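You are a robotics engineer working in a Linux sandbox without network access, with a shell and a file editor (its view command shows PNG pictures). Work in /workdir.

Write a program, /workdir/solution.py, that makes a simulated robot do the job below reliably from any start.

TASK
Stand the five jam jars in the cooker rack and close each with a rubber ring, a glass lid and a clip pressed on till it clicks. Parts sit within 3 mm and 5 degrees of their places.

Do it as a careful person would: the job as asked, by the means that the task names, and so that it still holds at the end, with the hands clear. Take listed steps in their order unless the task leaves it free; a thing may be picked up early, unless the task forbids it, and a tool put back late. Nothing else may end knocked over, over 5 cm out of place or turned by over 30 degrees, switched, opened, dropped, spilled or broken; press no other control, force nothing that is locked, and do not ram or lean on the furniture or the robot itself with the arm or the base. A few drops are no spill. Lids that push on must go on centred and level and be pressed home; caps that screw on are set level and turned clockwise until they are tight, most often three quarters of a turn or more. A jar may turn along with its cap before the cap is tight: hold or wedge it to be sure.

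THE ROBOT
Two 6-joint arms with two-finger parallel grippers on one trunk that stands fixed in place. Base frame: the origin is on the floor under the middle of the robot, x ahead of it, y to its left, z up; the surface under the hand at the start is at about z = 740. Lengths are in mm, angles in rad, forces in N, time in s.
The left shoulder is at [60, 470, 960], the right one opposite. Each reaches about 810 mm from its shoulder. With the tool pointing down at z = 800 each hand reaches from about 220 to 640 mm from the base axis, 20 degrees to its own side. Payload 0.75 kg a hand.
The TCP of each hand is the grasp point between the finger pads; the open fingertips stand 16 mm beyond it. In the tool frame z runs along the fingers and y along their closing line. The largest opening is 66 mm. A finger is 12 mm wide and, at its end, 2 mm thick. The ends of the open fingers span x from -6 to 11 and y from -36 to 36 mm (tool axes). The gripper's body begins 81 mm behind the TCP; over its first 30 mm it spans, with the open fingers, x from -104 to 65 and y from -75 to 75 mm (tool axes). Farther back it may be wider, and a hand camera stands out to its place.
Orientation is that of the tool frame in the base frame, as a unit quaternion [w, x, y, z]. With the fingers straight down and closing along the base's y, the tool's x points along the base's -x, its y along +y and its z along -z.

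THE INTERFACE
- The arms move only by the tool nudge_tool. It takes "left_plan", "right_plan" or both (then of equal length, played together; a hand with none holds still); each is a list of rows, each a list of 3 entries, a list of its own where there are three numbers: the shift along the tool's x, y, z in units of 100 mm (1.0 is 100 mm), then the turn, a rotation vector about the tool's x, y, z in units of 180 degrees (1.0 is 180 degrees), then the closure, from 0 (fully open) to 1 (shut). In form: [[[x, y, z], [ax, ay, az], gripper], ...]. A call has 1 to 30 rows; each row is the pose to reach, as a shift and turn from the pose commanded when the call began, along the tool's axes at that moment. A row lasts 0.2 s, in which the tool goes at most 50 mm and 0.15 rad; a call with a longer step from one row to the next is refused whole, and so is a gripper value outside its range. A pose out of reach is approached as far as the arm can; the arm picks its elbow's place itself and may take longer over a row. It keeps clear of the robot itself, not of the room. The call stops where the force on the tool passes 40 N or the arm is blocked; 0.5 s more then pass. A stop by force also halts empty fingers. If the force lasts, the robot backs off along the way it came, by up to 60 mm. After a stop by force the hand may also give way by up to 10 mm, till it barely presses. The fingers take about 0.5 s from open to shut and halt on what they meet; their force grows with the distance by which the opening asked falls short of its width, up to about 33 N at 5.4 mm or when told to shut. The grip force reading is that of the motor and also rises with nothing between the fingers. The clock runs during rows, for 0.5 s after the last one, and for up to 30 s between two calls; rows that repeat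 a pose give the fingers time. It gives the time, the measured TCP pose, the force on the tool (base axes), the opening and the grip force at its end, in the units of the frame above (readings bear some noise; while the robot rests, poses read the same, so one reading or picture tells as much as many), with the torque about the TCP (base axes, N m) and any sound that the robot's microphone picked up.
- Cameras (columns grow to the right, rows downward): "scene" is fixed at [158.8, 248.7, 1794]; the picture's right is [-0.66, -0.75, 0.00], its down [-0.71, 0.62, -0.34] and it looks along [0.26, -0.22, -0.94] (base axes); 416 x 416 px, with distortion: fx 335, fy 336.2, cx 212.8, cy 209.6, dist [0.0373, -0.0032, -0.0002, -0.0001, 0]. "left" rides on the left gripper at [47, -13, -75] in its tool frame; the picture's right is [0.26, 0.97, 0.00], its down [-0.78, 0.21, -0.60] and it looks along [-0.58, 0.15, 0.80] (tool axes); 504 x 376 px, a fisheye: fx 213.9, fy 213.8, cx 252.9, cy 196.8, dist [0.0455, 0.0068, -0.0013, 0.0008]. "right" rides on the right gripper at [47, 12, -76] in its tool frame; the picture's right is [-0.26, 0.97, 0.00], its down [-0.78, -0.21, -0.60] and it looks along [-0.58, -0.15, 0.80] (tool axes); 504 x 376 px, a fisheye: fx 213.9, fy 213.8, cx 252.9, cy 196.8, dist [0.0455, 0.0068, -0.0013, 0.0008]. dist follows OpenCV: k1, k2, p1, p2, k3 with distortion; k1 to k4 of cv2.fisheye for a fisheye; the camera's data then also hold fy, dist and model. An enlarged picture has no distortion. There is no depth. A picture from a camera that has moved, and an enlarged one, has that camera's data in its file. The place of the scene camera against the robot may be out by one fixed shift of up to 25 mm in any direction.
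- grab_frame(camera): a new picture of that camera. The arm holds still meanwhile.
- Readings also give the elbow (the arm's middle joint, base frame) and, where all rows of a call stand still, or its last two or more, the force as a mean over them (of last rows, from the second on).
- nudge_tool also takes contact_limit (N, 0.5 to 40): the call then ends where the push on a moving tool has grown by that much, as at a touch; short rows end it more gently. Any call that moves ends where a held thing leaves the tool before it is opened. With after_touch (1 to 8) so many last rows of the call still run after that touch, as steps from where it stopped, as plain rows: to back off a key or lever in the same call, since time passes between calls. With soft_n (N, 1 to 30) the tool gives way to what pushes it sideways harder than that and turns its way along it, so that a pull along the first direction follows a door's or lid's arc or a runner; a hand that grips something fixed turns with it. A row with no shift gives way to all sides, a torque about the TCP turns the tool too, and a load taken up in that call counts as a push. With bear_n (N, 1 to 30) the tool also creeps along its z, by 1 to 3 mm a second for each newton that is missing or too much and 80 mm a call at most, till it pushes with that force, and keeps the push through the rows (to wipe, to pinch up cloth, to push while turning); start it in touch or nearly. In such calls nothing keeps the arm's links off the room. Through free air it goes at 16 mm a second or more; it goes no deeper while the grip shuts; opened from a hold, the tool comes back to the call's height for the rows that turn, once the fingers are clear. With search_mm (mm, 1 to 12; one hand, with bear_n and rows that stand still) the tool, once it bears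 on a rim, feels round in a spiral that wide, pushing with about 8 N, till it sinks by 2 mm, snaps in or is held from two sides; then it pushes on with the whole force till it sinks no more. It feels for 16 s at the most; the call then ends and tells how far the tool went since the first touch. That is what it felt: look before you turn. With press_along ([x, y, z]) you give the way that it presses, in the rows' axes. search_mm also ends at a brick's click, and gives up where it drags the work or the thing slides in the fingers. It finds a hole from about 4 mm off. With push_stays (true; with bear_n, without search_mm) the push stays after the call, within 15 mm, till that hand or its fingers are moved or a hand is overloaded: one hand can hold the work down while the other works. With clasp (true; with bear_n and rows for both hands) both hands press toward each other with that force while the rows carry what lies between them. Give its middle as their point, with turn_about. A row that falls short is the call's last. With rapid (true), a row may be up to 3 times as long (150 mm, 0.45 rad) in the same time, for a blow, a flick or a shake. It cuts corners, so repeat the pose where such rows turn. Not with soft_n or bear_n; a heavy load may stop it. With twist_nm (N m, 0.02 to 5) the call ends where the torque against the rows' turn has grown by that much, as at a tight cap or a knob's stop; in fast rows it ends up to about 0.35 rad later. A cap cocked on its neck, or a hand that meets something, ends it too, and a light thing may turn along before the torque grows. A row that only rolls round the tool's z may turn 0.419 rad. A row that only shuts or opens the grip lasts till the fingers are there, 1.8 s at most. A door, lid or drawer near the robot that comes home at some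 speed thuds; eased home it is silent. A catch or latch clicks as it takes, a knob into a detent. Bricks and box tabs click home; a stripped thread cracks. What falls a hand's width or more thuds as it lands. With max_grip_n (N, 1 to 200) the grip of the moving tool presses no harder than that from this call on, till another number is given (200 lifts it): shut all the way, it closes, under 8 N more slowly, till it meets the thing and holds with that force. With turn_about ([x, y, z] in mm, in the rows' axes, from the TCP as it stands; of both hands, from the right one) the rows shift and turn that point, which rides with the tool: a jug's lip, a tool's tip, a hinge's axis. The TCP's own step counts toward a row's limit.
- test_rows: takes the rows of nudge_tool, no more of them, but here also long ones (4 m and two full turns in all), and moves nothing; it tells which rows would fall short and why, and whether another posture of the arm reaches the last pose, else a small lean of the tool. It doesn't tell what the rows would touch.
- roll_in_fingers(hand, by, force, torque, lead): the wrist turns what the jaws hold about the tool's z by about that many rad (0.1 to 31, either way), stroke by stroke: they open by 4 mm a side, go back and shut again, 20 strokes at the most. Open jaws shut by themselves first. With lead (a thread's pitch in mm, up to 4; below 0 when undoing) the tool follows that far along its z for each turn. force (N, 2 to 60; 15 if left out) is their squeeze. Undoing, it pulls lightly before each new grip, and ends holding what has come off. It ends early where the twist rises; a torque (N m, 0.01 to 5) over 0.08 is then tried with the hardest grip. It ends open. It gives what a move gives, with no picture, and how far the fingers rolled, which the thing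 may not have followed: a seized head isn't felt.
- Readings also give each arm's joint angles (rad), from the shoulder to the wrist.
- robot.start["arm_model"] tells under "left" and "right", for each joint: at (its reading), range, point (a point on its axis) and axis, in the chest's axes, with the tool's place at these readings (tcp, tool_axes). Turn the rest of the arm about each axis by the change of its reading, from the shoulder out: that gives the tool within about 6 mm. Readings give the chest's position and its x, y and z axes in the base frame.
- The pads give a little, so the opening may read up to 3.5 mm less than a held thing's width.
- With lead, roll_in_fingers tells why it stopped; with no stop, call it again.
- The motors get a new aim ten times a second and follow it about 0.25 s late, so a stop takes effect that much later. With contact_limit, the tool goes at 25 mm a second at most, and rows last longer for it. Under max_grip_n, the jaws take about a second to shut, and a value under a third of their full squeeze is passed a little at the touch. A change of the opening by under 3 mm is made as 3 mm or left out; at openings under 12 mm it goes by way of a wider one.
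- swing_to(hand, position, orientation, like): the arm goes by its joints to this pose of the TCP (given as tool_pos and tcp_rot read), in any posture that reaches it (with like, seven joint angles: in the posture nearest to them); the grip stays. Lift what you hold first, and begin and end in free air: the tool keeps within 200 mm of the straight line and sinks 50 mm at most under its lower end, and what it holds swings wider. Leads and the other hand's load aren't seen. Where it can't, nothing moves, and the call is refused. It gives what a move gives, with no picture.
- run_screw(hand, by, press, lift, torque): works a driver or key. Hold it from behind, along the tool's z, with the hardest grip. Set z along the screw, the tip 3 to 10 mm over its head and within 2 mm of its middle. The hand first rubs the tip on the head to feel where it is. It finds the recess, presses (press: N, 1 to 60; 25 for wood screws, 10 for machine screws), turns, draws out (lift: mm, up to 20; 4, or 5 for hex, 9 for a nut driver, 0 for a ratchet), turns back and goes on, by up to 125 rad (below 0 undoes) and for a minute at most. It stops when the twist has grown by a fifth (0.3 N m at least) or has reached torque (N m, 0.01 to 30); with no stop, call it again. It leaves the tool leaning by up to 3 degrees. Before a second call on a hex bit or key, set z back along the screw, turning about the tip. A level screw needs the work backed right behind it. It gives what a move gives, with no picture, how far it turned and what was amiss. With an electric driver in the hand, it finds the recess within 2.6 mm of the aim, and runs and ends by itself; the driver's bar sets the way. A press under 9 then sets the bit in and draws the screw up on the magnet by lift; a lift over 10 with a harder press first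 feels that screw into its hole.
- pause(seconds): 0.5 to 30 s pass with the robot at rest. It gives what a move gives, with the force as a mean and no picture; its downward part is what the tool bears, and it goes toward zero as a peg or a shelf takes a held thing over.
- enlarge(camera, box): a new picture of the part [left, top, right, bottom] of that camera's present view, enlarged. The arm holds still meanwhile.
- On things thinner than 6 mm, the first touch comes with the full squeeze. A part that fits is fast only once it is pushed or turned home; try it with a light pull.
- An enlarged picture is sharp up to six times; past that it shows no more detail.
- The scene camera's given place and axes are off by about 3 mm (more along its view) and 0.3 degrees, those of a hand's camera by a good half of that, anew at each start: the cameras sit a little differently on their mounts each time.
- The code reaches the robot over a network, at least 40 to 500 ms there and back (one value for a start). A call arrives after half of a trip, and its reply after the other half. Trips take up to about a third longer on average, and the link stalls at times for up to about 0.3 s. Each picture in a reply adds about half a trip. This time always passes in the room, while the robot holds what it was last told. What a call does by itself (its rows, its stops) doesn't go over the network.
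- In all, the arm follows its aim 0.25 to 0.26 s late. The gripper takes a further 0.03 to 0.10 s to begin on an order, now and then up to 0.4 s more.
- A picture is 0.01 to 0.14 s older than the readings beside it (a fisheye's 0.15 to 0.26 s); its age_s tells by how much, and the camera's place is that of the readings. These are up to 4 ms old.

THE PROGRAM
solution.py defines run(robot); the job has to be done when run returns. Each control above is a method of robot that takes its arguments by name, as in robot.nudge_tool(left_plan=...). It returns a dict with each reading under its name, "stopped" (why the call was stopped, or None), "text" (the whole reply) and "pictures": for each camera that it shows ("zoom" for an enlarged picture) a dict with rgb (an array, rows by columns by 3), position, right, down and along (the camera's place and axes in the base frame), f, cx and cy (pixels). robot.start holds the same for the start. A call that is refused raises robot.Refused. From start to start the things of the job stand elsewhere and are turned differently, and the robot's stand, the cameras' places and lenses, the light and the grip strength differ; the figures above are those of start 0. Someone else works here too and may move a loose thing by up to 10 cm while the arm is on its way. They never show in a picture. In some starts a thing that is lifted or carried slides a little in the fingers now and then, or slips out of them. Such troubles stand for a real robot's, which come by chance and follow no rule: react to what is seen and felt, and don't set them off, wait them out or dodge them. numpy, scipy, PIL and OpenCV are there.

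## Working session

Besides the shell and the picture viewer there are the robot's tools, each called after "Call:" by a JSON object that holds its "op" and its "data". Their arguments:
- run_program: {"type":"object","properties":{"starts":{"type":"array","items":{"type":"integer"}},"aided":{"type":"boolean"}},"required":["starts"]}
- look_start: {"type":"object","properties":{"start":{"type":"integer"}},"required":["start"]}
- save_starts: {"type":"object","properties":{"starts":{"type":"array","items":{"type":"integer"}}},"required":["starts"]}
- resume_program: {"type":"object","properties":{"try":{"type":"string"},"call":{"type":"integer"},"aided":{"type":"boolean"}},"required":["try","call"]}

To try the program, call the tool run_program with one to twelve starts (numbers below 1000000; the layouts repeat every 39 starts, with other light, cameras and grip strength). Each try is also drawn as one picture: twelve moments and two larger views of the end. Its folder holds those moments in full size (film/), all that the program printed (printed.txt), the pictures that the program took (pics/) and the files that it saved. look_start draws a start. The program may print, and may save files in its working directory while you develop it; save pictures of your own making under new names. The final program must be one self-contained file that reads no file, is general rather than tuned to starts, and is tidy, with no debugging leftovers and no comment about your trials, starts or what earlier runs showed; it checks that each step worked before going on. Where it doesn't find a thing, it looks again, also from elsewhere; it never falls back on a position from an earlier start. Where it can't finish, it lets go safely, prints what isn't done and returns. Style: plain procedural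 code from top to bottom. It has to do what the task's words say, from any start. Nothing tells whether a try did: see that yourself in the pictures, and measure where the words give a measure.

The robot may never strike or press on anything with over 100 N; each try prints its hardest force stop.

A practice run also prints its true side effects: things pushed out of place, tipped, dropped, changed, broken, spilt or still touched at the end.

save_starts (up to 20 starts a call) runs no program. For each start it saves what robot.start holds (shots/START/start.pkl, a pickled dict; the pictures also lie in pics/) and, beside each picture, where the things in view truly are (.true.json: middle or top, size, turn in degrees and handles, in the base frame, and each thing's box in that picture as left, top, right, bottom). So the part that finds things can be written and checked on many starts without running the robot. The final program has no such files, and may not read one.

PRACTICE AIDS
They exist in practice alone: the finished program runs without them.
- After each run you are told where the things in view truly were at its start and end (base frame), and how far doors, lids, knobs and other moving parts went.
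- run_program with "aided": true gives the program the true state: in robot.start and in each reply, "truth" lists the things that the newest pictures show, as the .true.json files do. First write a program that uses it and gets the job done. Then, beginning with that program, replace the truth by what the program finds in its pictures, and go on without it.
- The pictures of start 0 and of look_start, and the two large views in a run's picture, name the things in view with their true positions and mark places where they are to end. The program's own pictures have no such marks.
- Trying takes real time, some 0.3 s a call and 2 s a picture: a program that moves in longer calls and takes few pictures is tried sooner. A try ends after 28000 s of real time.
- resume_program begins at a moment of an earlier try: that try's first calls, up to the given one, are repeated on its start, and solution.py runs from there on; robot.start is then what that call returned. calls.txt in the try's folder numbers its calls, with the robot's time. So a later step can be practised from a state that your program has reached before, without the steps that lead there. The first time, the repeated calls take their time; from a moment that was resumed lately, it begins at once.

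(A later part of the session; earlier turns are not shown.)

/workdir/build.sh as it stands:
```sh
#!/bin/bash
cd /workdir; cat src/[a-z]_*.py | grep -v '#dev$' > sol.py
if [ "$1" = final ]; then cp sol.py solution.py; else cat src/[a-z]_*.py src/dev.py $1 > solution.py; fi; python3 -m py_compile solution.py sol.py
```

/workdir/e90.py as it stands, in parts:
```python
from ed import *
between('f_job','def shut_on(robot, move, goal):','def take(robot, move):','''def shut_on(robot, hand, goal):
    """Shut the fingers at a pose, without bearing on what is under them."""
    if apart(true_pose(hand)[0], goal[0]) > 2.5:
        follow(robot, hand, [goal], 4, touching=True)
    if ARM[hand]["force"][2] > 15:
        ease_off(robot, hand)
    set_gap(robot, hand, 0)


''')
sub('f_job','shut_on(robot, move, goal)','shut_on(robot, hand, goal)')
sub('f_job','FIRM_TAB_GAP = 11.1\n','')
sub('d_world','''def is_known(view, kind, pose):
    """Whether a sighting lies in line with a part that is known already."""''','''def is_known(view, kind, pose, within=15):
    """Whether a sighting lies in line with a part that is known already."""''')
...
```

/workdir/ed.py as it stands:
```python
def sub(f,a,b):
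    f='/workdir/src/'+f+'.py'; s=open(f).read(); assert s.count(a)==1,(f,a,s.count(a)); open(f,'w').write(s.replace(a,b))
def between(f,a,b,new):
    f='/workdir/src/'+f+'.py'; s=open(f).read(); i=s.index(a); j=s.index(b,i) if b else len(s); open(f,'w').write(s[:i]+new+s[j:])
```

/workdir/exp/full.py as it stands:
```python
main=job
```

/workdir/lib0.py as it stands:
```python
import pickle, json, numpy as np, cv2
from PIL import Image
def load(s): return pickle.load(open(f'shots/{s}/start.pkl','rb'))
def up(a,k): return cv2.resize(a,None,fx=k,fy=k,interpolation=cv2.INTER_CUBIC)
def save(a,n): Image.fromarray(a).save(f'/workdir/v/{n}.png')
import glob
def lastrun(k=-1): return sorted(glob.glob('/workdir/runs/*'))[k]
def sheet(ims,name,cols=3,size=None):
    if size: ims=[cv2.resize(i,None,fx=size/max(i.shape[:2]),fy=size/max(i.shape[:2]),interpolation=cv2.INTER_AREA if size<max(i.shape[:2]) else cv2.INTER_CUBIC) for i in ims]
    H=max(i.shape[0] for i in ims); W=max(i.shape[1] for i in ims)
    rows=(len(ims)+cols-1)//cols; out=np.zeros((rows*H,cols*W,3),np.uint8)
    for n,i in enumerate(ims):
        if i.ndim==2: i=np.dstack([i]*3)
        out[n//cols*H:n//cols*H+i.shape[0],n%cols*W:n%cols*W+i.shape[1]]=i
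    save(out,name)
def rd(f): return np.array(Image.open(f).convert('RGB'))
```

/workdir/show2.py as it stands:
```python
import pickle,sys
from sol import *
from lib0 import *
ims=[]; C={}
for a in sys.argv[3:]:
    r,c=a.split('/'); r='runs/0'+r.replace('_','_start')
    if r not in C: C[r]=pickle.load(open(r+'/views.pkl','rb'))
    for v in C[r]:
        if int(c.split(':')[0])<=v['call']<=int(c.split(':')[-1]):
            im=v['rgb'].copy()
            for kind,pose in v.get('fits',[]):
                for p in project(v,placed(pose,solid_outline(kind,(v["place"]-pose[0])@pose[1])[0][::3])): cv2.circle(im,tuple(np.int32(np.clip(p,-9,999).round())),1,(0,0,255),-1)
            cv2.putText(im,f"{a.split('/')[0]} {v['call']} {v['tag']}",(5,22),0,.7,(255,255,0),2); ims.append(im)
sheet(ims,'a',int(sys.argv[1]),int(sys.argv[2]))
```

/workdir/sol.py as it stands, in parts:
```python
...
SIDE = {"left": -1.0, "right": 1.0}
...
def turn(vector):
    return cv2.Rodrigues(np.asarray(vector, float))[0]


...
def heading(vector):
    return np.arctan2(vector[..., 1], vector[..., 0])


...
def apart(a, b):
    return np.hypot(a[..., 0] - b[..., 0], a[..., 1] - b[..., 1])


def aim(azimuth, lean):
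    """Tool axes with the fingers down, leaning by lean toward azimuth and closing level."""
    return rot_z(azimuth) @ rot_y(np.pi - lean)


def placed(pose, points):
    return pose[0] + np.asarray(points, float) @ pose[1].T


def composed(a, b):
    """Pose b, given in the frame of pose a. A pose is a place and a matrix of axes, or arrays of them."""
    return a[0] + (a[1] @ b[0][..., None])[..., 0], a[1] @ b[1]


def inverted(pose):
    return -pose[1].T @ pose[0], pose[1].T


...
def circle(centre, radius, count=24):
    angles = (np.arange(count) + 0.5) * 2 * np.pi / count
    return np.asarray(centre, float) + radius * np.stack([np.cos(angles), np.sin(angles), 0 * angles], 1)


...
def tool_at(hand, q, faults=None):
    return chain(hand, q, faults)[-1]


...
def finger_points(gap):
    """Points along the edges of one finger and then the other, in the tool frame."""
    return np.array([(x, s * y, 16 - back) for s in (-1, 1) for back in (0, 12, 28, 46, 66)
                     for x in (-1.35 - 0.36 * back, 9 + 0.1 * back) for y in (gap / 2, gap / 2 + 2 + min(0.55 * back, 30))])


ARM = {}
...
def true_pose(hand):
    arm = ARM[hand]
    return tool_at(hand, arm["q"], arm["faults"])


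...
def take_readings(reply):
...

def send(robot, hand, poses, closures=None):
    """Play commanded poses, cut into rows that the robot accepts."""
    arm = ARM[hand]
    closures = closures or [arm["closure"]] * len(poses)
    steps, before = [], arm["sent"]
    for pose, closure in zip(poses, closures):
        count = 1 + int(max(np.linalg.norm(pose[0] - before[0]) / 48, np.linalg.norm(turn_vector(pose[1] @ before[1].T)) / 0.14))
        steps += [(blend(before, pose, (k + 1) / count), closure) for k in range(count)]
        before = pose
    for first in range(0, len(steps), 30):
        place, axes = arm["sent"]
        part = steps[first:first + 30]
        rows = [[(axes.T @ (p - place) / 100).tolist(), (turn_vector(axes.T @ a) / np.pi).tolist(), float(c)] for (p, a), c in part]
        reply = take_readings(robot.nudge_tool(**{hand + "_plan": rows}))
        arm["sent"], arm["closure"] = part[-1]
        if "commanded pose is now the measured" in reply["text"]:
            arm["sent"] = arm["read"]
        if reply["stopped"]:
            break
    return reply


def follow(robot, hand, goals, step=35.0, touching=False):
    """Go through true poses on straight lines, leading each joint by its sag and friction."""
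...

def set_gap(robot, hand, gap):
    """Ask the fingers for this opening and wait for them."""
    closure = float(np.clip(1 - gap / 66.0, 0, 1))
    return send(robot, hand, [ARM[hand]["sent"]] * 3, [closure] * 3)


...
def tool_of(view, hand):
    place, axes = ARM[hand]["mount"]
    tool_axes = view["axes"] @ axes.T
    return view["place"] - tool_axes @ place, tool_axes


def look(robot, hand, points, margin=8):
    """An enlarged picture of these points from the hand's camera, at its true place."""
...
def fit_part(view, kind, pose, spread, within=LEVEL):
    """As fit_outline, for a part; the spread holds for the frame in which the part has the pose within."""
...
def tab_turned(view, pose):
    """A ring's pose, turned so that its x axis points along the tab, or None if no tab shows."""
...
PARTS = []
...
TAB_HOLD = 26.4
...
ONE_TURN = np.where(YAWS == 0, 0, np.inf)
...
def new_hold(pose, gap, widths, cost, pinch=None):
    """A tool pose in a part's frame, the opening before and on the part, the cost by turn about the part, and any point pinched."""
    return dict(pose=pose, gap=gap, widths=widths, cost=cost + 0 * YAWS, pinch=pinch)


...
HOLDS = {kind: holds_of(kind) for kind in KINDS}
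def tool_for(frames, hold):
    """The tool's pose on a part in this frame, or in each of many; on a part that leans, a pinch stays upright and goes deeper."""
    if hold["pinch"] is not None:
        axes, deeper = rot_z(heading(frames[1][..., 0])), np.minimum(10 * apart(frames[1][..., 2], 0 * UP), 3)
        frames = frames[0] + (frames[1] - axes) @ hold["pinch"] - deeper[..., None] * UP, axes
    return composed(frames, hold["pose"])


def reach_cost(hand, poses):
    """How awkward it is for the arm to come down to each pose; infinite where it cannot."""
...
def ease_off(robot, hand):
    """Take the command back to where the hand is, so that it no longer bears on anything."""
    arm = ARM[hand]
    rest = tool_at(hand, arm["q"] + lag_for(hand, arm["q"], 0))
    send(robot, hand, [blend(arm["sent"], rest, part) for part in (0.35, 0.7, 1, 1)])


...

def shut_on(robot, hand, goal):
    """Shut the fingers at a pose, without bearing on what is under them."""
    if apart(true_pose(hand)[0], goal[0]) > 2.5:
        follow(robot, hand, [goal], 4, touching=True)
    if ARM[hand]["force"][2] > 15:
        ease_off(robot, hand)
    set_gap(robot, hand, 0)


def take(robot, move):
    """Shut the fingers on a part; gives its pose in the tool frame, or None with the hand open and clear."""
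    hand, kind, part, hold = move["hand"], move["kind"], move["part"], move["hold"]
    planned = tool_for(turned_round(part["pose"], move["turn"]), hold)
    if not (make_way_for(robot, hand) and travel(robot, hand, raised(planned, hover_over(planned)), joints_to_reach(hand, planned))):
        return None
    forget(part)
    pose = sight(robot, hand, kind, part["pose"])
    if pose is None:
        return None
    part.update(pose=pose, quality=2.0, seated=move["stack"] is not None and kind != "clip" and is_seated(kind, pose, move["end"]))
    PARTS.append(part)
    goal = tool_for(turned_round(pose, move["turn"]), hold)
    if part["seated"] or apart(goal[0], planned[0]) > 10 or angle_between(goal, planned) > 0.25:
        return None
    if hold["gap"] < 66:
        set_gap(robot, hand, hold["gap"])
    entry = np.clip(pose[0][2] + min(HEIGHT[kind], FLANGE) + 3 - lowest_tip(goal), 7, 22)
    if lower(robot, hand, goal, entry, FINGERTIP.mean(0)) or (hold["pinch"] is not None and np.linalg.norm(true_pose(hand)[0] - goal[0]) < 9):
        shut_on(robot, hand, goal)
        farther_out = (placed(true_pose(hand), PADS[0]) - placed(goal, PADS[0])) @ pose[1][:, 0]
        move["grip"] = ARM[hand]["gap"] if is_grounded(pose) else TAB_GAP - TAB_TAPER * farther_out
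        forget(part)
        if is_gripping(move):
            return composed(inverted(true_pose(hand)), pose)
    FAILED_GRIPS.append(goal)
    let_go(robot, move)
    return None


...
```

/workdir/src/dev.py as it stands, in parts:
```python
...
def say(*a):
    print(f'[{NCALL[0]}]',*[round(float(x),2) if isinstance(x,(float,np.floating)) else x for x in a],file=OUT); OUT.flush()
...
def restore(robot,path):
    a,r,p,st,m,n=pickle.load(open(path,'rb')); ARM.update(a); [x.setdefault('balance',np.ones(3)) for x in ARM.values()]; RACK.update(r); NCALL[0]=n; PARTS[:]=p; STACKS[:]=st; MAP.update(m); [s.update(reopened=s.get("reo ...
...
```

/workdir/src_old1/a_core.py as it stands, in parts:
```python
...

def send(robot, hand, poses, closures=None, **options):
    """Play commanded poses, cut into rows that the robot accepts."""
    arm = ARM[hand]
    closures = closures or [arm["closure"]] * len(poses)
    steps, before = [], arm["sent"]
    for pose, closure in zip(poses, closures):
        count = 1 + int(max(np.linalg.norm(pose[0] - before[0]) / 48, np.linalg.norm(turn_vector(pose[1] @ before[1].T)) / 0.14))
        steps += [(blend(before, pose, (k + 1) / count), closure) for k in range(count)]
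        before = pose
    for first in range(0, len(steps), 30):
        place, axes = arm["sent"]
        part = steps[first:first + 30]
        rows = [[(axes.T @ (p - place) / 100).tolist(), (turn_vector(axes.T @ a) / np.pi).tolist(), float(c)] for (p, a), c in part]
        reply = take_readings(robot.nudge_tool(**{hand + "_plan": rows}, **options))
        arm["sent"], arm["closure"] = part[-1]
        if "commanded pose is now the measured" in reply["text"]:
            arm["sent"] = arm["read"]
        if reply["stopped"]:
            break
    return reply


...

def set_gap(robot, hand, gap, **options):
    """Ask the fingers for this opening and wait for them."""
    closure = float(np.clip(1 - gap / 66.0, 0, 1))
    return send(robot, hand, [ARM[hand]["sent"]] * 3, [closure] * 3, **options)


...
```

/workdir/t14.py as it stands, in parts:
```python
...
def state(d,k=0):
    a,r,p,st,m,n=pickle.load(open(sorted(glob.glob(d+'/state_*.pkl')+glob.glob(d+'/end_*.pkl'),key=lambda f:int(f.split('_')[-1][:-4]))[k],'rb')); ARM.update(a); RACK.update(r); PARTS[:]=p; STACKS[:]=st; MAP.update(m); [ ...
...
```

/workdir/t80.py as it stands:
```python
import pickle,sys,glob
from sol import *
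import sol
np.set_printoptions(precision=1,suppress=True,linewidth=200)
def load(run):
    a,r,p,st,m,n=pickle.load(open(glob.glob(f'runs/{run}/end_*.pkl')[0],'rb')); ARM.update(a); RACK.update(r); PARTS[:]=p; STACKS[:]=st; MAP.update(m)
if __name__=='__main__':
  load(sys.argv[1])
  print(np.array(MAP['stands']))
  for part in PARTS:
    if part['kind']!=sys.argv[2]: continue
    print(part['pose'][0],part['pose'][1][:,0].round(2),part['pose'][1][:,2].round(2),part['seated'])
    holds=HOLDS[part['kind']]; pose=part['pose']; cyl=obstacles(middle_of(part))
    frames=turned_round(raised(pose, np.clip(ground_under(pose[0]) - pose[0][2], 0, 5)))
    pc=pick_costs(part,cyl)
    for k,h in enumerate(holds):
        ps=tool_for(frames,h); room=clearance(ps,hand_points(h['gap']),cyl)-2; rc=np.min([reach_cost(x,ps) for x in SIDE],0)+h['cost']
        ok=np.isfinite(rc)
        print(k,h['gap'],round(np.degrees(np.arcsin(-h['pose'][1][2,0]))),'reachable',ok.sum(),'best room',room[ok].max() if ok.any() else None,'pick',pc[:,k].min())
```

Call:
{"op": "resume_program", "data": {"try": "046_start23", "call": 453, "aided": true}}

```text
start 23: the program ran to its end; ended at 638 s after 32 calls; force stops 0; side effects: none; picture: runs/047_start23/film.png
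truly, at the start (base frame, mm): cooker rack middle [486.0, 139.0, 761.0], turned 0.0 degrees; jam jar middle [370.0, 453.0, 773.0], turned 76.0 degrees; rubber ring middle [648.0, -71.0, 761.0], turned -74.0 degrees; glass lid middle [462.0, -23.0, 745.0], turned -89.0 degrees; jam jar middle [379.0, 344.0, 773.0], turned -37.0 degrees; rubber ring middle [642.0, -153.0, 761.0], turned -129.0 degrees; glass lid middle [474.0, -156.0, 745.0], turned -88.0 degrees; jam jar middle [622.0, 344.0, 773.0], turned 19.0 degrees; rubber ring middle [635.0, -241.0, 761.0], turned -89.0 degrees; glass lid middle [457.0, -277.0, 745.0], turned -61.0 degrees; jam jar middle [622.0, 452.0, 773.0], turned 112.0 degrees; rubber ring middle [567.0, -109.0, 761.0], turned -54.0 degrees; glass lid middle [376.0, -83.0, 745.0], turned -93.0 degrees; jam jar middle [492.0, 563.0, 773.0], turned 147.0 degrees; rubber ring middle [560.0, -191.0, 761.0], turned -109.0 degrees; glass lid middle [397.0, -181.0, 745.0], turned -97.0 degrees
truly, at the end (base frame, mm): cooker rack middle [486.0, 139.0, 761.0], turned 0.0 degrees; jam jar middle [414.0, 161.0, 781.0], turned -133.0 degrees; rubber ring middle [675.0, -67.0, 762.0], turned -80.0 degrees; glass lid middle [462.0, -23.0, 745.0], turned -89.0 degrees; jam jar middle [488.0, 216.0, 781.0], turned -112.0 degrees; rubber ring middle [662.0, -151.0, 761.0], turned -135.0 degrees; glass lid middle [474.0, -156.0, 745.0], turned -88.0 degrees; jam jar middle [558.0, 162.0, 781.0], turned -26.0 degrees; rubber ring middle [530.0, 72.0, 809.0], turned -28.0 degrees; glass lid middle [457.0, -277.0, 745.0], turned -61.0 degrees; jam jar middle [533.0, 76.0, 781.0], turned 82.0 degrees; rubber ring middle [488.0, 219.0, 809.0], turned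 -165.0 degrees; glass lid middle [376.0, -83.0, 745.0], turned -93.0 degrees; jam jar middle [444.0, 79.0, 781.0], turned 27.0 degrees; rubber ring middle [560.0, 166.0, 809.0], turned 166.0 degrees; glass lid middle [397.0, -181.0, 745.0], turned -97.0 degrees
```

```bash
cd /workdir && cut -c1-330 runs/047_start23/out.txt; python3 show2.py 4 400 47_23/0:40
```

```text
[2] 454 [619.7 -79.8 815.1] None [-1.   0.1  0.6] 66.0 [('rubber ring', None), ('rubber ring', None), ('rubber ring', None), ('rubber ring', None), ('rubber ring', None)]
[5] 455 [619.3 -78.9 814.8] [619.2, -79.2, 814.6] [0.6 0.6 0.9] 32.0 [('rubber ring', None), ('rubber ring', None), ('rubber ring', None), ('rubber ring', None), ('rubber ring', None)]
[8] 456 [619.8 -80.5 801.4] [619.7, -81.9, 800.8] [-2.3 -2.1  2. ] 32.0 [('rubber ring', None), ('rubber ring', None), ('rubber ring', None), ('rubber ring', None), ('rubber ring', None)]
[11] 457 [620.  -80.6 793.7] [621.2, -79.5, 796.4] [-4.1 -3.1  0.8] 32.0 [('rubber ring', None), ('rubber ring', None), ('rubber ring', None), ('rubber ring', None), ('rubber ring', None)]
[14] 458 [619.  -81.  781.6] [619.0, -82.2, 781.0] [-5.8 -5.4  2.2] 32.0 [('rubber ring', None), ('rubber ring', None), ('rubber ring', None), ('rubber ring', None), ('rubber ring', None)]
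[17] 459 [619.  -81.4 779.3] [618.8, -82.7, 778.1] [-3.3 -3.2  2.4] 32.0 [('rubber ring', None), ('rubber ring', None), ('rubber ring', None), ('rubber ring', None), ('rubber ring', None)]
[20] 460 [619.7 -80.7 775.3] [620.9, -79.0, 778.9] [-4.5 -3.8  2.3] 32.0 [('rubber ring', None), ('rubber ring', None), ('rubber ring', None), ('rubber ring', None), ('rubber ring', None)]
[23] 461 [621.7 -79.2 772.8] [620.0, -79.9, 770.6] [ 0.3 -0.6  0.9] 32.0 [('rubber ring', None), ('rubber ring', None), ('rubber ring', None), ('rubber ring', None), ('rubber ring', None)]
[26] 462 [621.8 -78.2 773. ] [619.8, -80.4, 769.3] [-1.3 -1.2  2.7] 0.0 [('rubber ring', None), ('rubber ring', None), ('rubber ring', None), ('rubber ring', None), ('rubber ring', None)]
[29] 463 [621.2 -78.6 772.5] [620.2, -80.4, 769.7] [-1.6 -0.9  2.5] 32.0 [('rubber ring', None), ('rubber ring', None), ('rubber ring', None), ('rubber ring', None), ('rubber ring', None)]
[32] 464 [621.  -79.1 816.6] [620.3, -79.0, 814.1] [ 2.1  2.5 -2.4] 32.0 [('rubber ring', None), ('rubber ring', None), ('rubber ring', None), ('rubber ring', None), ('rubber ring', None)]
[32] kept end
[32] real 26.29 cpu 0.8
[32] DONE [4, 1, 1, 4, 4]
```

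View /workdir/v/a.png

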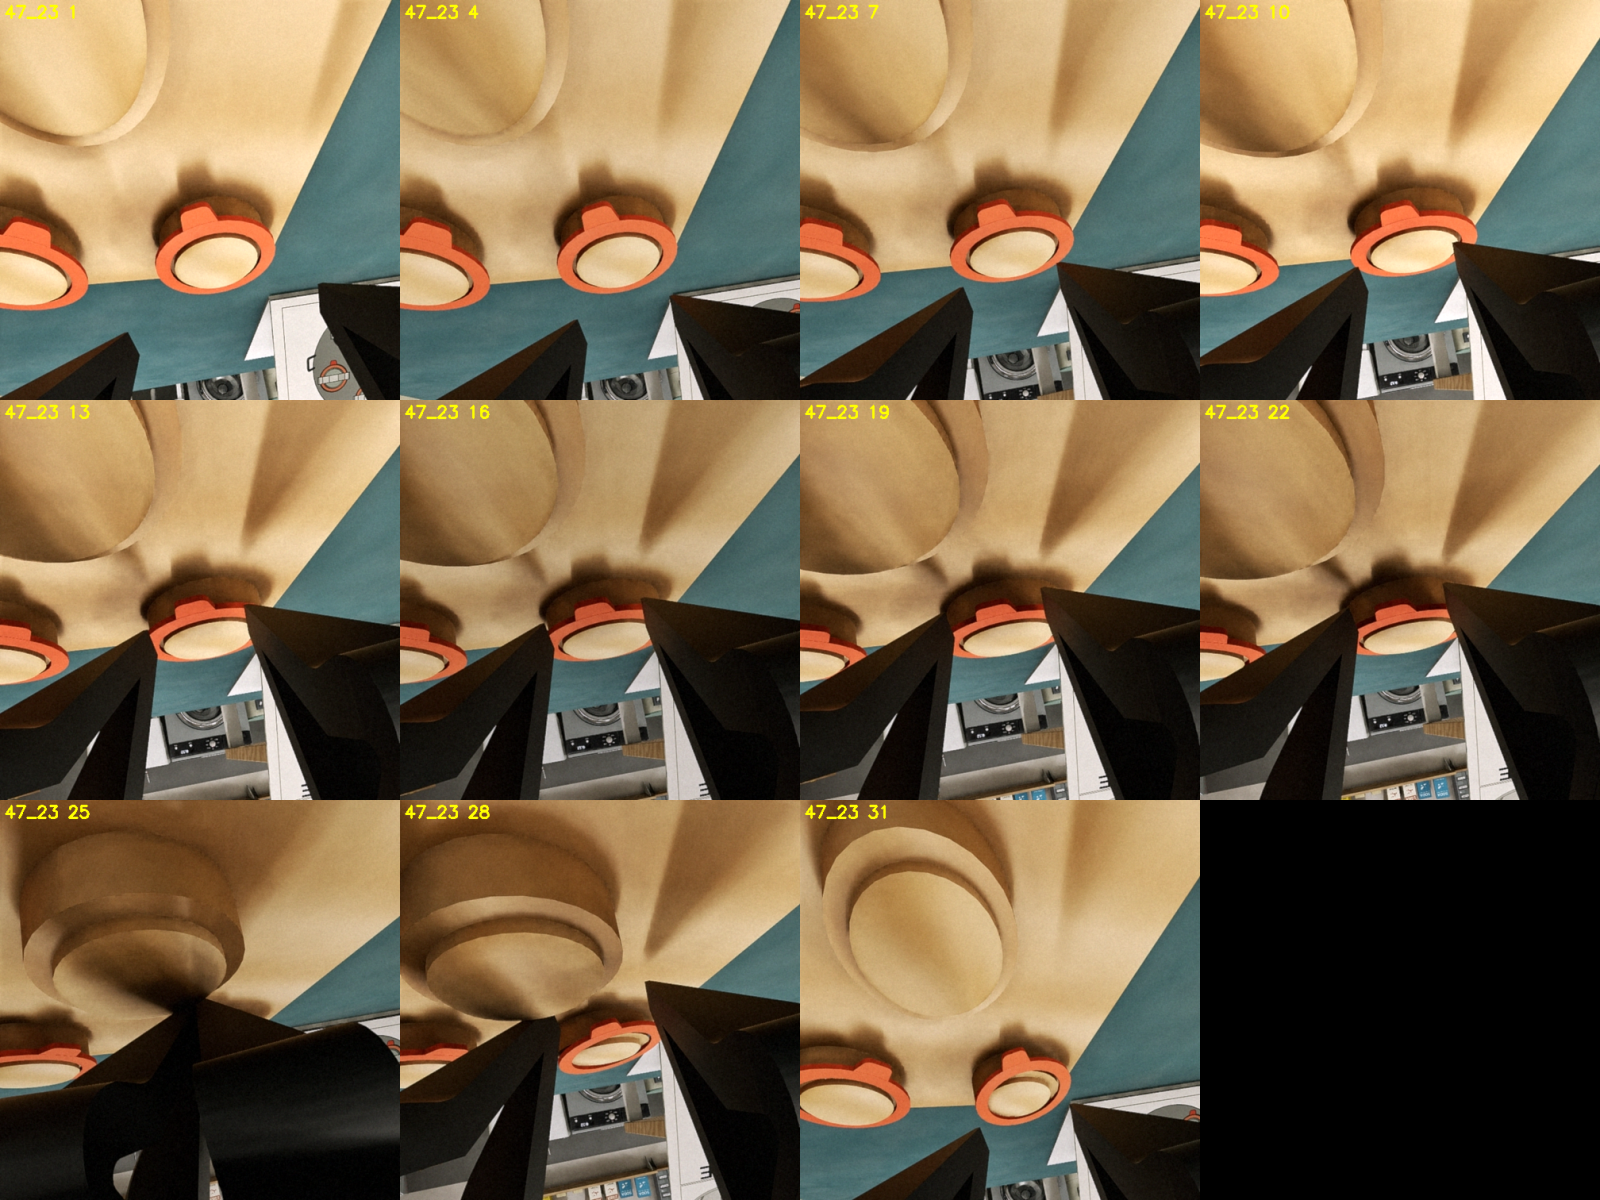

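```bash
cd /workdir && for f in $(grep -l "BOARD MOVED" runs/*/out.txt); do echo == $f; grep -B40 -m1 "BOARD MOVED" $f | grep -E "MOVE ring|grip ring|stray 0.[5-9]|BOARD" | tail -5 | sed -E 's/ +/ /g'; done
cat > t81.py <<'E'
import pickle
from t80 import *
load('047_start23')
V=pickle.load(open('runs/047_start23/views.pkl','rb'))
V0=[v for v in pickle.load(open('runs/046_start23/views.pkl','rb')) if v['call']==454][0]
p0=V0['fits'][0][1]; p0=tab_turned(dict(V0,fingers=np.float32(V0['fingers'])),p0); print(p0[0],p0[1][:,0])
np.set_printoptions(precision=2)
for v in V[:8]:
    v['fingers']=np.float32(v['fingers'])
    pose,q=fit_part(v,'ring',p0,[4,4,4,0,0,0.05])
    tool=tool_of(v,'right')
    tips=placed(composed(inverted(pose),tool),finger_points(13)[[0,2,20,22]])
    print(v['call'],round(q,2),pose[0]-p0[0],tips.ravel())
E
OMP_NUM_THREADS=1 python3 t81.py
```

```text
== runs/038_start120/out.txt
[443] grip ring 12.1 miss [-0. -0.5 0.3] F [-4.3 -1.3 1.6] 12.84
[458] MOVE ring right 32 32 1.88 [ 625.8 -236.8 760. ] -> [466. 80.8 808. ] seat
[472] grip ring 0.0 miss [2.6 2.8 4.8] F [ 5.8 3.6 -2.4] 13.13
[479] stray 0.95 [ 638.9 -263.5 761.2]
[490] BOARD MOVED
== runs/038_start125/out.txt
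[319] grip ring 11.6 miss [-1.7 -0.3 -1.3] F [-2.3 -1.2 2.3] 12.26
[334] MOVE ring right 32 32 4.86 [ 654.2 -319.6 760. ] -> [635.4 -31.8 808. ] seat
[348] grip ring 12.1 miss [ 0.9 -0.1 -0.1] F [-1.3 -0.9 1.5] 13.2
[359] stray 0.72 [ 668.5 -256.1 759.7]
[368] BOARD MOVED
== runs/038_start130/out.txt
[397] grip ring 12.6 miss [0.7 0.3 0.6] F [0.7 0.3 4.2] 13.16
[413] MOVE ring right 20 32 0.51 [ 625.6 -407.9 760. ] -> [424.8 -51.3 808. ] seat
[425] grip ring 12.0 miss [ 0.8 0.5 -0.2] F [-0.8 0.4 1.3] 13.27
[436] stray 0.76 [ 587.4 -258.6 761.4]
[445] BOARD MOVED
== runs/040_start164/out.txt
[278] MOVE ring right 43 32 3.74 [ 573.5 -357.6 760. ] -> [594.1 48.4 808. ] seat
[292] grip ring 0.0 miss [0.3 0.1 1.1] F [-3.2 -1.2 1.8] 12.97
[299] stray 0.94 [ 591.7 -364.7 767.4]
[308] BOARD MOVED
== runs/041_start169/out.txt
[288] grip ring 12.2 miss [1.2 0.3 0.7] F [-4.2 -2.2 1.6] 13.24
[303] MOVE ring right 20 32 1.58 [ 609.8 -238.1 760. ] -> [560.9 -16.6 808. ] seat
[314] grip ring 16.1 miss [ 2.6 -0.9 0.3] F [-1. -0.9 3.2] 13.74
[321] stray 0.95 [ 614.4 -214.1 760.1]
[330] BOARD MOVED
== runs/042_start237/out.txt
[458] grip ring 12.6 miss [ 0. -0.8 1.4] F [-0.7 0.3 4.2] 12.69
[473] MOVE ring right 32 32 2.27 [ 622.1 -235.7 760. ] -> [538.5 32.3 808. ] seat
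[487] grip ring 0.0 miss [1.4 2.6 1.4] F [-4.6 -2.7 1.9] 12.76
[494] stray 0.97 [ 600.9 -260.2 759.7]
[505] BOARD MOVED
== runs/045_start285/out.txt
[793] stray 0.97 [572.5 77.8 812.2]
[802] MOVE ring right 43 32 6.76 [ 644. -288.8 760. ] -> [620.5 6. 808. ] seat
[815] grip ring 0.0 miss [1. 3.1 1.5] F [-0.7 -0.1 1.9] 12.55
[822] stray 0.95 [ 659.4 -308.4 762.7]
[833] BOARD MOVED
== runs/046_start23/out.txt
[434] grip ring 12.0 miss [ 0.1 0.8 -0.1] F [-1.4 -0.9 1.4] 12.91
[449] MOVE ring right 43 32 3.22 [641.9 -68.2 760. ] -> [413.9 172.2 808. ] seat
[462] grip ring 0.0 miss [0.3 0.6 0.4] F [-5.2 -4.6 2.1] 13.04
[469] stray 0.65 [694.8 -64.4 747.5]
[480] BOARD MOVED
[641.7 -67.6 760.8] [-1.  -0.2  0. ]
1 1.0 [-0.43 -0.01  0.01] [25.34  5.23 45.39 32.87  5.16 38.3  25.23 -7.77 45.41 32.77 -7.84 38.32]
4 1.0 [-0.73  0.06 -0.05] [25.17  4.41 45.17 32.7   4.32 38.07 25.1  -8.59 45.26 32.63 -8.68 38.16]
7 1.0 [-0.93 -0.46 -0.45] [24.88  5.68 32.1  32.44  5.65 25.02 24.84 -7.32 32.1  32.4  -7.35 25.02]
10 0.98 [-1.1   0.66  0.58] [24.84  6.94 23.35 32.39  6.91 16.27 24.8  -6.06 23.36 32.36 -6.09 16.28]
13 0.97 [-2.58  0.07 -0.17] [24.49  6.65 11.85 32.12  6.56  4.86 24.32 -6.35 11.85 31.96 -6.44  4.86]
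16 0.88 [-3.81  0.1   1.19] [23.45  7.33  8.18 31.07  7.26  1.18 23.29 -5.67  8.12 30.91 -5.73  1.12]
19 0.87 [-3.64  0.55  1.21] [22.88  7.16  4.17 30.48  7.08 -2.85 22.69 -5.84  4.13 30.29 -5.92 -2.9 ]
22 0.8 [-3.29  0.46  0.97] [20.79  6.15  2.02 28.31  6.06 -5.09 20.64 -6.85  2.03 28.17 -6.94 -5.08]
```

```bash
cd /workdir && cat > exp/replay.py <<'E'
RUN='046_start23'; FROM=454; TO=461; HAND_='right'; GAPS={455:32,462:0,463:32}
def main(robot):
    import glob
    restore(robot,glob.glob(f'/workdir/runs/{RUN}/end_*.pkl')[0]); NCALL[0]=0
    L={e['call']:e for e in pickle.load(open(f'/workdir/runs/{RUN}/log.pkl','rb'))}
    take_readings(robot.start); h=HAND_; ARM[h]['sent']=tool_at(h,L[FROM-1]['cmd'][-1]); ARM[h]['closure']=0.0
    def snap(c):
        look(robot,h,circle(np.array([650,-68,760.]),70))
        r=robot.grab_frame(camera='scene')
        say(c,ARM[h]['read'][0],ARM[h]['force'],ARM[h]['gap'],[t.get('middle_mm') or list(t.values())[1:3] for t in r['truth'] if 'ring' in t['name']][:2])
    def shut(n,gap=0,rows=3):
        r=take_readings(robot.nudge_tool(right_plan=[[[0,0,0],[0,0,0],1-gap/66]]*rows,max_grip_n=n)); ARM[h]['closure']=1-gap/66; say('shut',n,r['right_grasp_force'],r['time'],r['text'][:0])
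    snap(FROM)
    for c in range(FROM+1,TO+1):
        if c in GAPS: set_gap(robot,h,GAPS[c])
        else: send(robot,h,[tool_at(h,q) for q in L[c]['cmd']])
    snap(c)
    for n in (4,8,14,200):
        shut(n); snap(n)
E
./build.sh exp/replay.py
```

```text
(no output)
```

Call:
{"op": "resume_program", "data": {"try": "046_start23", "call": 453, "aided": true}}

```text
start 23: the program ran to its end; ended at 637 s after 23 calls; force stops 0; side effects: jam ring is still touched; picture: runs/048_start23/film.png
truly, at the start (base frame, mm): cooker rack middle [486.0, 139.0, 761.0], turned 0.0 degrees; jam jar middle [370.0, 453.0, 773.0], turned 76.0 degrees; rubber ring middle [648.0, -71.0, 761.0], turned -74.0 degrees; glass lid middle [462.0, -23.0, 745.0], turned -89.0 degrees; jam jar middle [379.0, 344.0, 773.0], turned -37.0 degrees; rubber ring middle [642.0, -153.0, 761.0], turned -129.0 degrees; glass lid middle [474.0, -156.0, 745.0], turned -88.0 degrees; jam jar middle [622.0, 344.0, 773.0], turned 19.0 degrees; rubber ring middle [635.0, -241.0, 761.0], turned -89.0 degrees; glass lid middle [457.0, -277.0, 745.0], turned -61.0 degrees; jam jar middle [622.0, 452.0, 773.0], turned 112.0 degrees; rubber ring middle [567.0, -109.0, 761.0], turned -54.0 degrees; glass lid middle [376.0, -83.0, 745.0], turned -93.0 degrees; jam jar middle [492.0, 563.0, 773.0], turned 147.0 degrees; rubber ring middle [560.0, -191.0, 761.0], turned -109.0 degrees; glass lid middle [397.0, -181.0, 745.0], turned -97.0 degrees
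truly, at the end (base frame, mm): cooker rack middle [486.0, 139.0, 761.0], turned 0.0 degrees; jam jar middle [414.0, 161.0, 781.0], turned -133.0 degrees; rubber ring middle [651.0, -70.0, 762.0], turned -75.0 degrees; glass lid middle [462.0, -23.0, 745.0], turned -89.0 degrees; jam jar middle [488.0, 216.0, 781.0], turned -112.0 degrees; rubber ring middle [643.0, -153.0, 761.0], turned -129.0 degrees; jam jar middle [558.0, 162.0, 781.0], turned -26.0 degrees; rubber ring middle [530.0, 72.0, 809.0], turned -28.0 degrees; glass lid middle [457.0, -277.0, 745.0], turned -61.0 degrees; jam jar middle [533.0, 76.0, 781.0], turned 82.0 degrees; rubber ring middle [488.0, 219.0, 809.0], turned -165.0 degrees; glass lid middle [376.0, -83.0, 745.0], turned -93.0 degrees; jam jar middle [444.0, 79.0, 781.0], turned 27.0 degrees; rubber ring middle [560.0, 166.0, 809.0], turned 166.0 degrees; glass lid middle [397.0, -181.0, 745.0], turned -97.0 degrees; jar clip middle [534.0, 296.0, 747.0], turned 179.0 degrees
```

```bash
cd /workdir && cut -c1-330 runs/048_start23/out.txt; python3 show2.py 3 500 48_23/0:40
```

```text
[2] 454 [619.7 -79.8 815.1] [-1.   0.1  0.6] 66.0 [[[648.0, -71.0, 761.0], [56.0, 64.0, 2.0]], [[643.0, -153.0, 761.0], [56.0, 64.0, 2.0]]]
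[11] 461 [621.6 -79.4 772.5] [-0.4 -1.3  1.6] 32.0 [[[648.0, -71.0, 761.0], [56.0, 64.0, 2.0]], [[643.0, -153.0, 761.0], [56.0, 64.0, 2.0]]]
[12] shut 4 4.1 632.4 
[14] 4 [620.4 -79.8 769.8] [-3.2 -2.8  1.9] 13.1 [[[650.0, -70.0, 761.0], [56.0, 64.0, 2.0]], [[643.0, -153.0, 761.0], [56.0, 64.0, 2.0]]]
[15] shut 8 5.9 633.9 
[17] 8 [620.5 -79.9 769.7] [-3.6 -2.8  2.1] 13.0 [[[650.0, -70.0, 761.0], [56.0, 64.0, 2.0]], [[643.0, -153.0, 761.0], [56.0, 64.0, 2.0]]]
[18] shut 14 12.1 635.3 
[20] 14 [620.4 -79.8 769.5] [-4.2 -2.9  2.7] 12.7 [[[650.0, -70.0, 762.0], [56.0, 64.0, 2.0]], [[643.0, -153.0, 761.0], [56.0, 64.0, 2.0]]]
[21] shut 200 32.6 636.8 
[23] 200 [620.5 -79.8 769.5] [-3.6 -2.7  2. ] 12.1 [[[651.0, -70.0, 762.0], [56.0, 64.0, 2.0]], [[643.0, -153.0, 761.0], [56.0, 64.0, 2.0]]]
[23] kept end
[23] real 22.23 cpu 0.44
[23] DONE [4, 1, 1, 4, 4]
```

View /workdir/v/a.png

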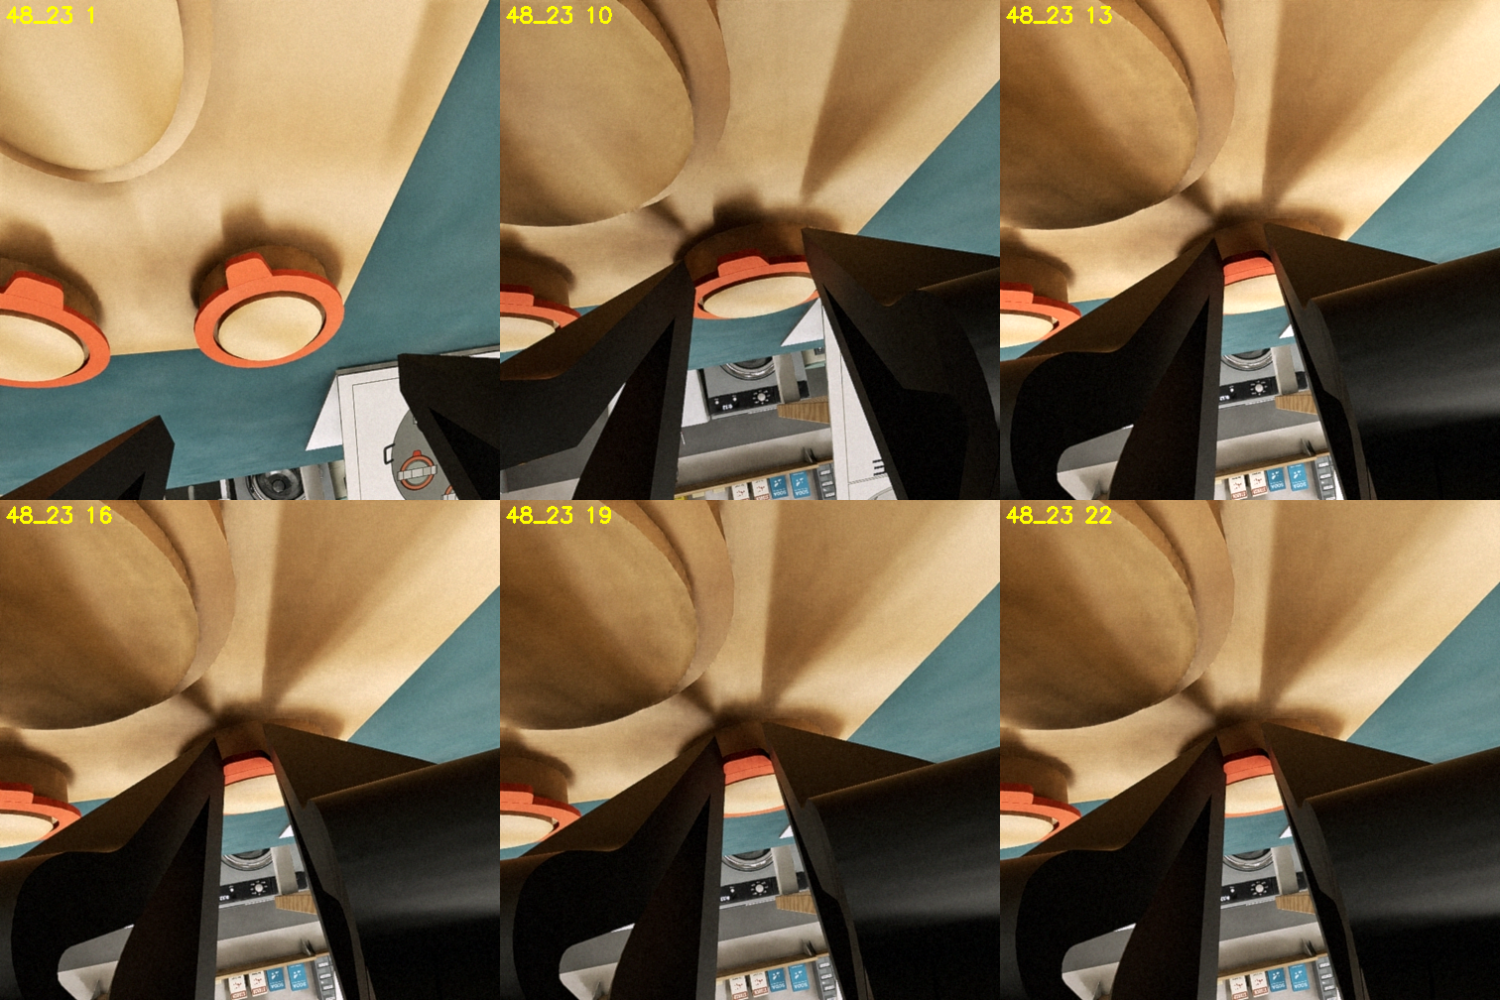

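```bash
cd /workdir && cat > t82.py <<'E'
import glob,re,numpy as np,collections
R=collections.defaultdict(list)
for f in sorted(glob.glob('runs/0[234]*/out.txt')):
    if int(f[5:8])<26: continue
    m=None
    for l in open(f):
        a=re.match(r'\[\d+\] MOVE ring (\w+) (-?\d+) (\d+) (\S+) \[(.*?)\]',l)
        if a: m=a
        g=re.match(r'\[\d+\] grip ring (\S+) miss \[(.*?)\]',l)
        if g and m and m[3]=='32':
            p=np.array(m[5].split(),float); z='board' if abs(p[2]-760)<2 else 'jar' if p[2]>800 else 'table'
            R[z,int(m[2])].append(float(g[1])); m=None
for k in sorted(R):
    g=np.array(R[k]); print(k,len(g),'zero',(g<1).sum(),'wide',(g>15.5).sum(),'<11',((g>1)&(g<11)).sum(),'pct',np.percentile(g[g>1],[10,25,50,75,90]).round(1) if (g>1).any() else '')
E
python3 t82.py
```

```text
('board', -12) 1 zero 0 wide 0 <11 0 pct [12.6 12.6 12.6 12.6 12.6]
('board', 8) 107 zero 0 wide 0 <11 0 pct [12.2 12.3 12.4 12.5 12.6]
('board', 20) 221 zero 0 wide 1 <11 0 pct [12.  12.3 12.5 12.5 12.6]
('board', 32) 82 zero 5 wide 0 <11 2 pct [11.9 12.1 12.2 12.3 12.4]
('board', 43) 18 zero 3 wide 0 <11 1 pct [11.8 12.2 12.2 12.2 12.4]
('jar', -12) 2 zero 0 wide 0 <11 0 pct [11.8 11.8 11.9 11.9 11.9]
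('jar', 0) 6 zero 0 wide 0 <11 0 pct [12.1 12.2 12.2 12.4 12.5]
('jar', 8) 10 zero 0 wide 0 <11 0 pct [12.2 12.2 12.3 12.6 12.6]
('jar', 20) 105 zero 3 wide 0 <11 6 pct [11.1 11.4 11.7 12.1 12.5]
('jar', 32) 34 zero 4 wide 0 <11 7 pct [10.9 11.  11.2 11.8 11.9]
('jar', 43) 16 zero 5 wide 0 <11 1 pct [11.2 11.2 12.  12.1 12.2]
('jar', 53) 2 zero 2 wide 0 <11 0 pct 
('table', -12) 12 zero 0 wide 0 <11 0 pct [11.8 11.9 12.  12.3 12.4]
('table', 0) 70 zero 1 wide 0 <11 0 pct [12.1 12.2 12.5 12.5 12.6]
('table', 8) 8 zero 5 wide 1 <11 0 pct [11.8 12.1 12.6 17.7 20.8]
('table', 20) 12 zero 0 wide 0 <11 1 pct [11.2 12.  12.2 12.4 12.5]
('table', 32) 33 zero 1 wide 0 <11 3 pct [11.2 11.4 11.5 11.8 12.2]
('table', 43) 6 zero 0 wide 0 <11 4 pct [10.2 10.2 10.6 11.1 11.2]
```

```bash
cd /workdir && cat > e91.py <<'E'
from ed import *
sub('a_core','def send(robot, hand, poses, closures=None):','def send(robot, hand, poses, closures=None, **options):')
sub('a_core','robot.nudge_tool(**{hand + "_plan": rows})','robot.nudge_tool(**{hand + "_plan": rows}, **options)')
sub('a_core','def set_gap(robot, hand, gap):','def set_gap(robot, hand, gap, **options):')
sub('a_core','[closure] * 3)','[closure] * 3, **options)')
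between('f_job','def shut_on(robot, hand, goal):','def take(robot, move):','''def shut_on(robot, move, goal):
    """Shut the fingers at a pose: gently at first, and no harder on a ring's rim or stand, which a squeeze would shoot away."""
    hand = move["hand"]
    if apart(true_pose(hand)[0], goal[0]) > 2.5:
        follow(robot, hand, [goal], 4, touching=True)
    if ARM[hand]["force"][2] > 15:
        ease_off(robot, hand)
    set_gap(robot, hand, 0, max_grip_n=4)
    say("gentle", ARM[hand]["gap"])  #dev
    if move["kind"] != "ring" or ARM[hand]["gap"] < 17:
        set_gap(robot, hand, 0, max_grip_n=200)


''')
sub('f_job','shut_on(robot, hand, goal)\n','shut_on(robot, move, goal)\n')
E
python3 e91.py && ./build.sh exp/full.py; cat > t83.py <<'E'
from t80 import *
from t14 import state
def rolled(lean,roll,gap=24):
    axes=turn([np.radians(roll),0,0])@aim(np.pi,np.radians(lean))
    corner=np.array([-1.35,0,16])@axes.T
    return new_hold((np.array([TAB_HOLD,0,-3.5])-corner,axes),gap,(8,15.5),ONE_TURN)
sets={'now':HOLDS['ring'][:9]}
for r in (10,20,30): sets[r]=[rolled(l,s*r) for l in (8,20,32,43,53) for s in (-1,1)]
for run in sys.argv[1:]:
  state('runs/'+run,0)
  for p in PARTS:
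    if p['kind']!='ring': continue
    out=[]
    for name,holds in sets.items():
        ds=np.arange(-40,200,5.)
        fr=(p['pose'][0]+np.outer(ds,[1,0,0]),np.repeat(p['pose'][1][None],len(ds),0))
        c=np.array([[reach_cost(h,tool_for(fr,x)) for h in SIDE] for x in holds]).min(1)
        ok=np.isfinite(c.min(0)); k=np.flatnonzero(ok).max() if ok.any() else 0
        b=c[:,k].argmin(); out.append(f"{name}:{ds[k]:.0f}({(8,20,32,43,53)[b//2] if name!='now' else b})")
    print(run,p['pose'][0].round(),round(np.degrees(heading(p['pose'][1][:,0]))),*out)
E
OMP_NUM_THREADS=1 python3 t83.py 046_start23 046_start20 046_start27 045_start285
```

```text
046_start23 [ 549. -186.  760.] 158 now:135(4) 10:155(53) 20:175(43) 30:190(43)
046_start23 [ 559. -101.  760.] -147 now:160(4) 10:160(53) 20:160(53) 30:155(53)
046_start23 [ 621. -238.  760.] 179 now:140(4) 10:145(53) 20:140(43) 30:140(43)
046_start23 [642. -68. 760.] -167 now:50(4) 10:55(53) 20:50(43) 30:50(43)
046_start23 [ 631. -153.  760.] 0 now:-10(8) 10:-40(8) 20:-40(8) 30:-40(8)
046_start20 [ 619. -140.  760.] -154 now:160(4) 10:160(53) 20:155(53) 30:150(53)
046_start20 [ 626. -225.  760.] 151 now:85(3) 10:115(43) 20:140(43) 30:155(32)
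046_start20 [ 634. -311.  760.] -169 now:190(3) 10:195(53) 20:195(53) 30:195(53)
046_start20 [ 552. -275.  760.] 169 now:195(3) 10:195(32) 20:195(32) 30:195(20)
046_start20 [ 544. -190.  760.] -135 now:195(3) 10:195(32) 20:195(32) 30:195(32)
046_start27 [ 480. -343.  760.] 161 now:195(2) 10:195(20) 20:195(20) 30:195(20)
046_start27 [ 569. -221.  760.] -165 now:195(4) 10:190(53) 20:185(53) 30:180(53)
046_start27 [ 486. -258.  760.] -145 now:195(2) 10:195(32) 20:195(20) 30:195(20)
046_start27 [ 562. -307.  760.] 141 now:130(4) 10:150(43) 20:175(43) 30:190(32)
046_start27 [ 554. -392.  760.] 180 now:195(3) 10:195(43) 20:195(43) 30:195(53)
045_start285 [ 645. -375.  760.] -175 now:160(4) 10:155(53) 20:155(53) 30:145(53)
045_start285 [ 566. -333.  760.] 165 now:195(4) 10:195(43) 20:195(32) 30:195(32)
045_start285 [ 643. -202.  760.] -159 now:125(4) 10:125(53) 20:120(53) 30:115(53)
045_start285 [ 565. -247.  760.] -140 now:195(4) 10:195(53) 20:195(43) 30:195(32)
045_start285 [ 644. -289.  760.] 145 now:60(4) 10:85(43) 20:105(43) 30:120(43)
```

```bash
cd /workdir && sed -i 's/state(.runs\/.+run,0)/state("runs\/"+run,-1)/' t83.py && OMP_NUM_THREADS=1 python3 t83.py 046_start23; cat > t84.py <<'E'
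import glob,pickle,numpy as np
n=bad=0
for d in sorted(glob.glob('runs/04[26]_*')+glob.glob('runs/029*')+glob.glob('runs/045*')):
    f=sorted(glob.glob(d+'/state_*.pkl'),key=lambda f:int(f.split('_')[-1][:-4]))
    if not f: continue
    a,r,p,st,m,k=pickle.load(open(f[0],'rb'))
    R=[q for q in p if q['kind']=='ring']; z=[q['pose'][0].round() for q in R if abs(q['pose'][1][0,0]-1)<1e-6]
    n+=len(R); bad+=len(z)
    if z: print(d,z)
print(n,bad)
E
python3 t84.py
```

```text
046_start23 [ 641. -150.  759.] 134 now:-40(0) 10:-30(20) 20:5(20) 30:40(20)
046_start23 [691. -66. 754.] -179 now:-40(0) 10:-40(8) 20:-40(8) 30:-40(53)
runs/029_start40 [array([ 581., -246.,  760.])]
runs/045_start281 [array([ 579., -273.,  760.])]
runs/045_start288 [array([ 462., -363.,  760.])]
runs/046_start23 [array([ 631., -153.,  760.])]
205 4
```

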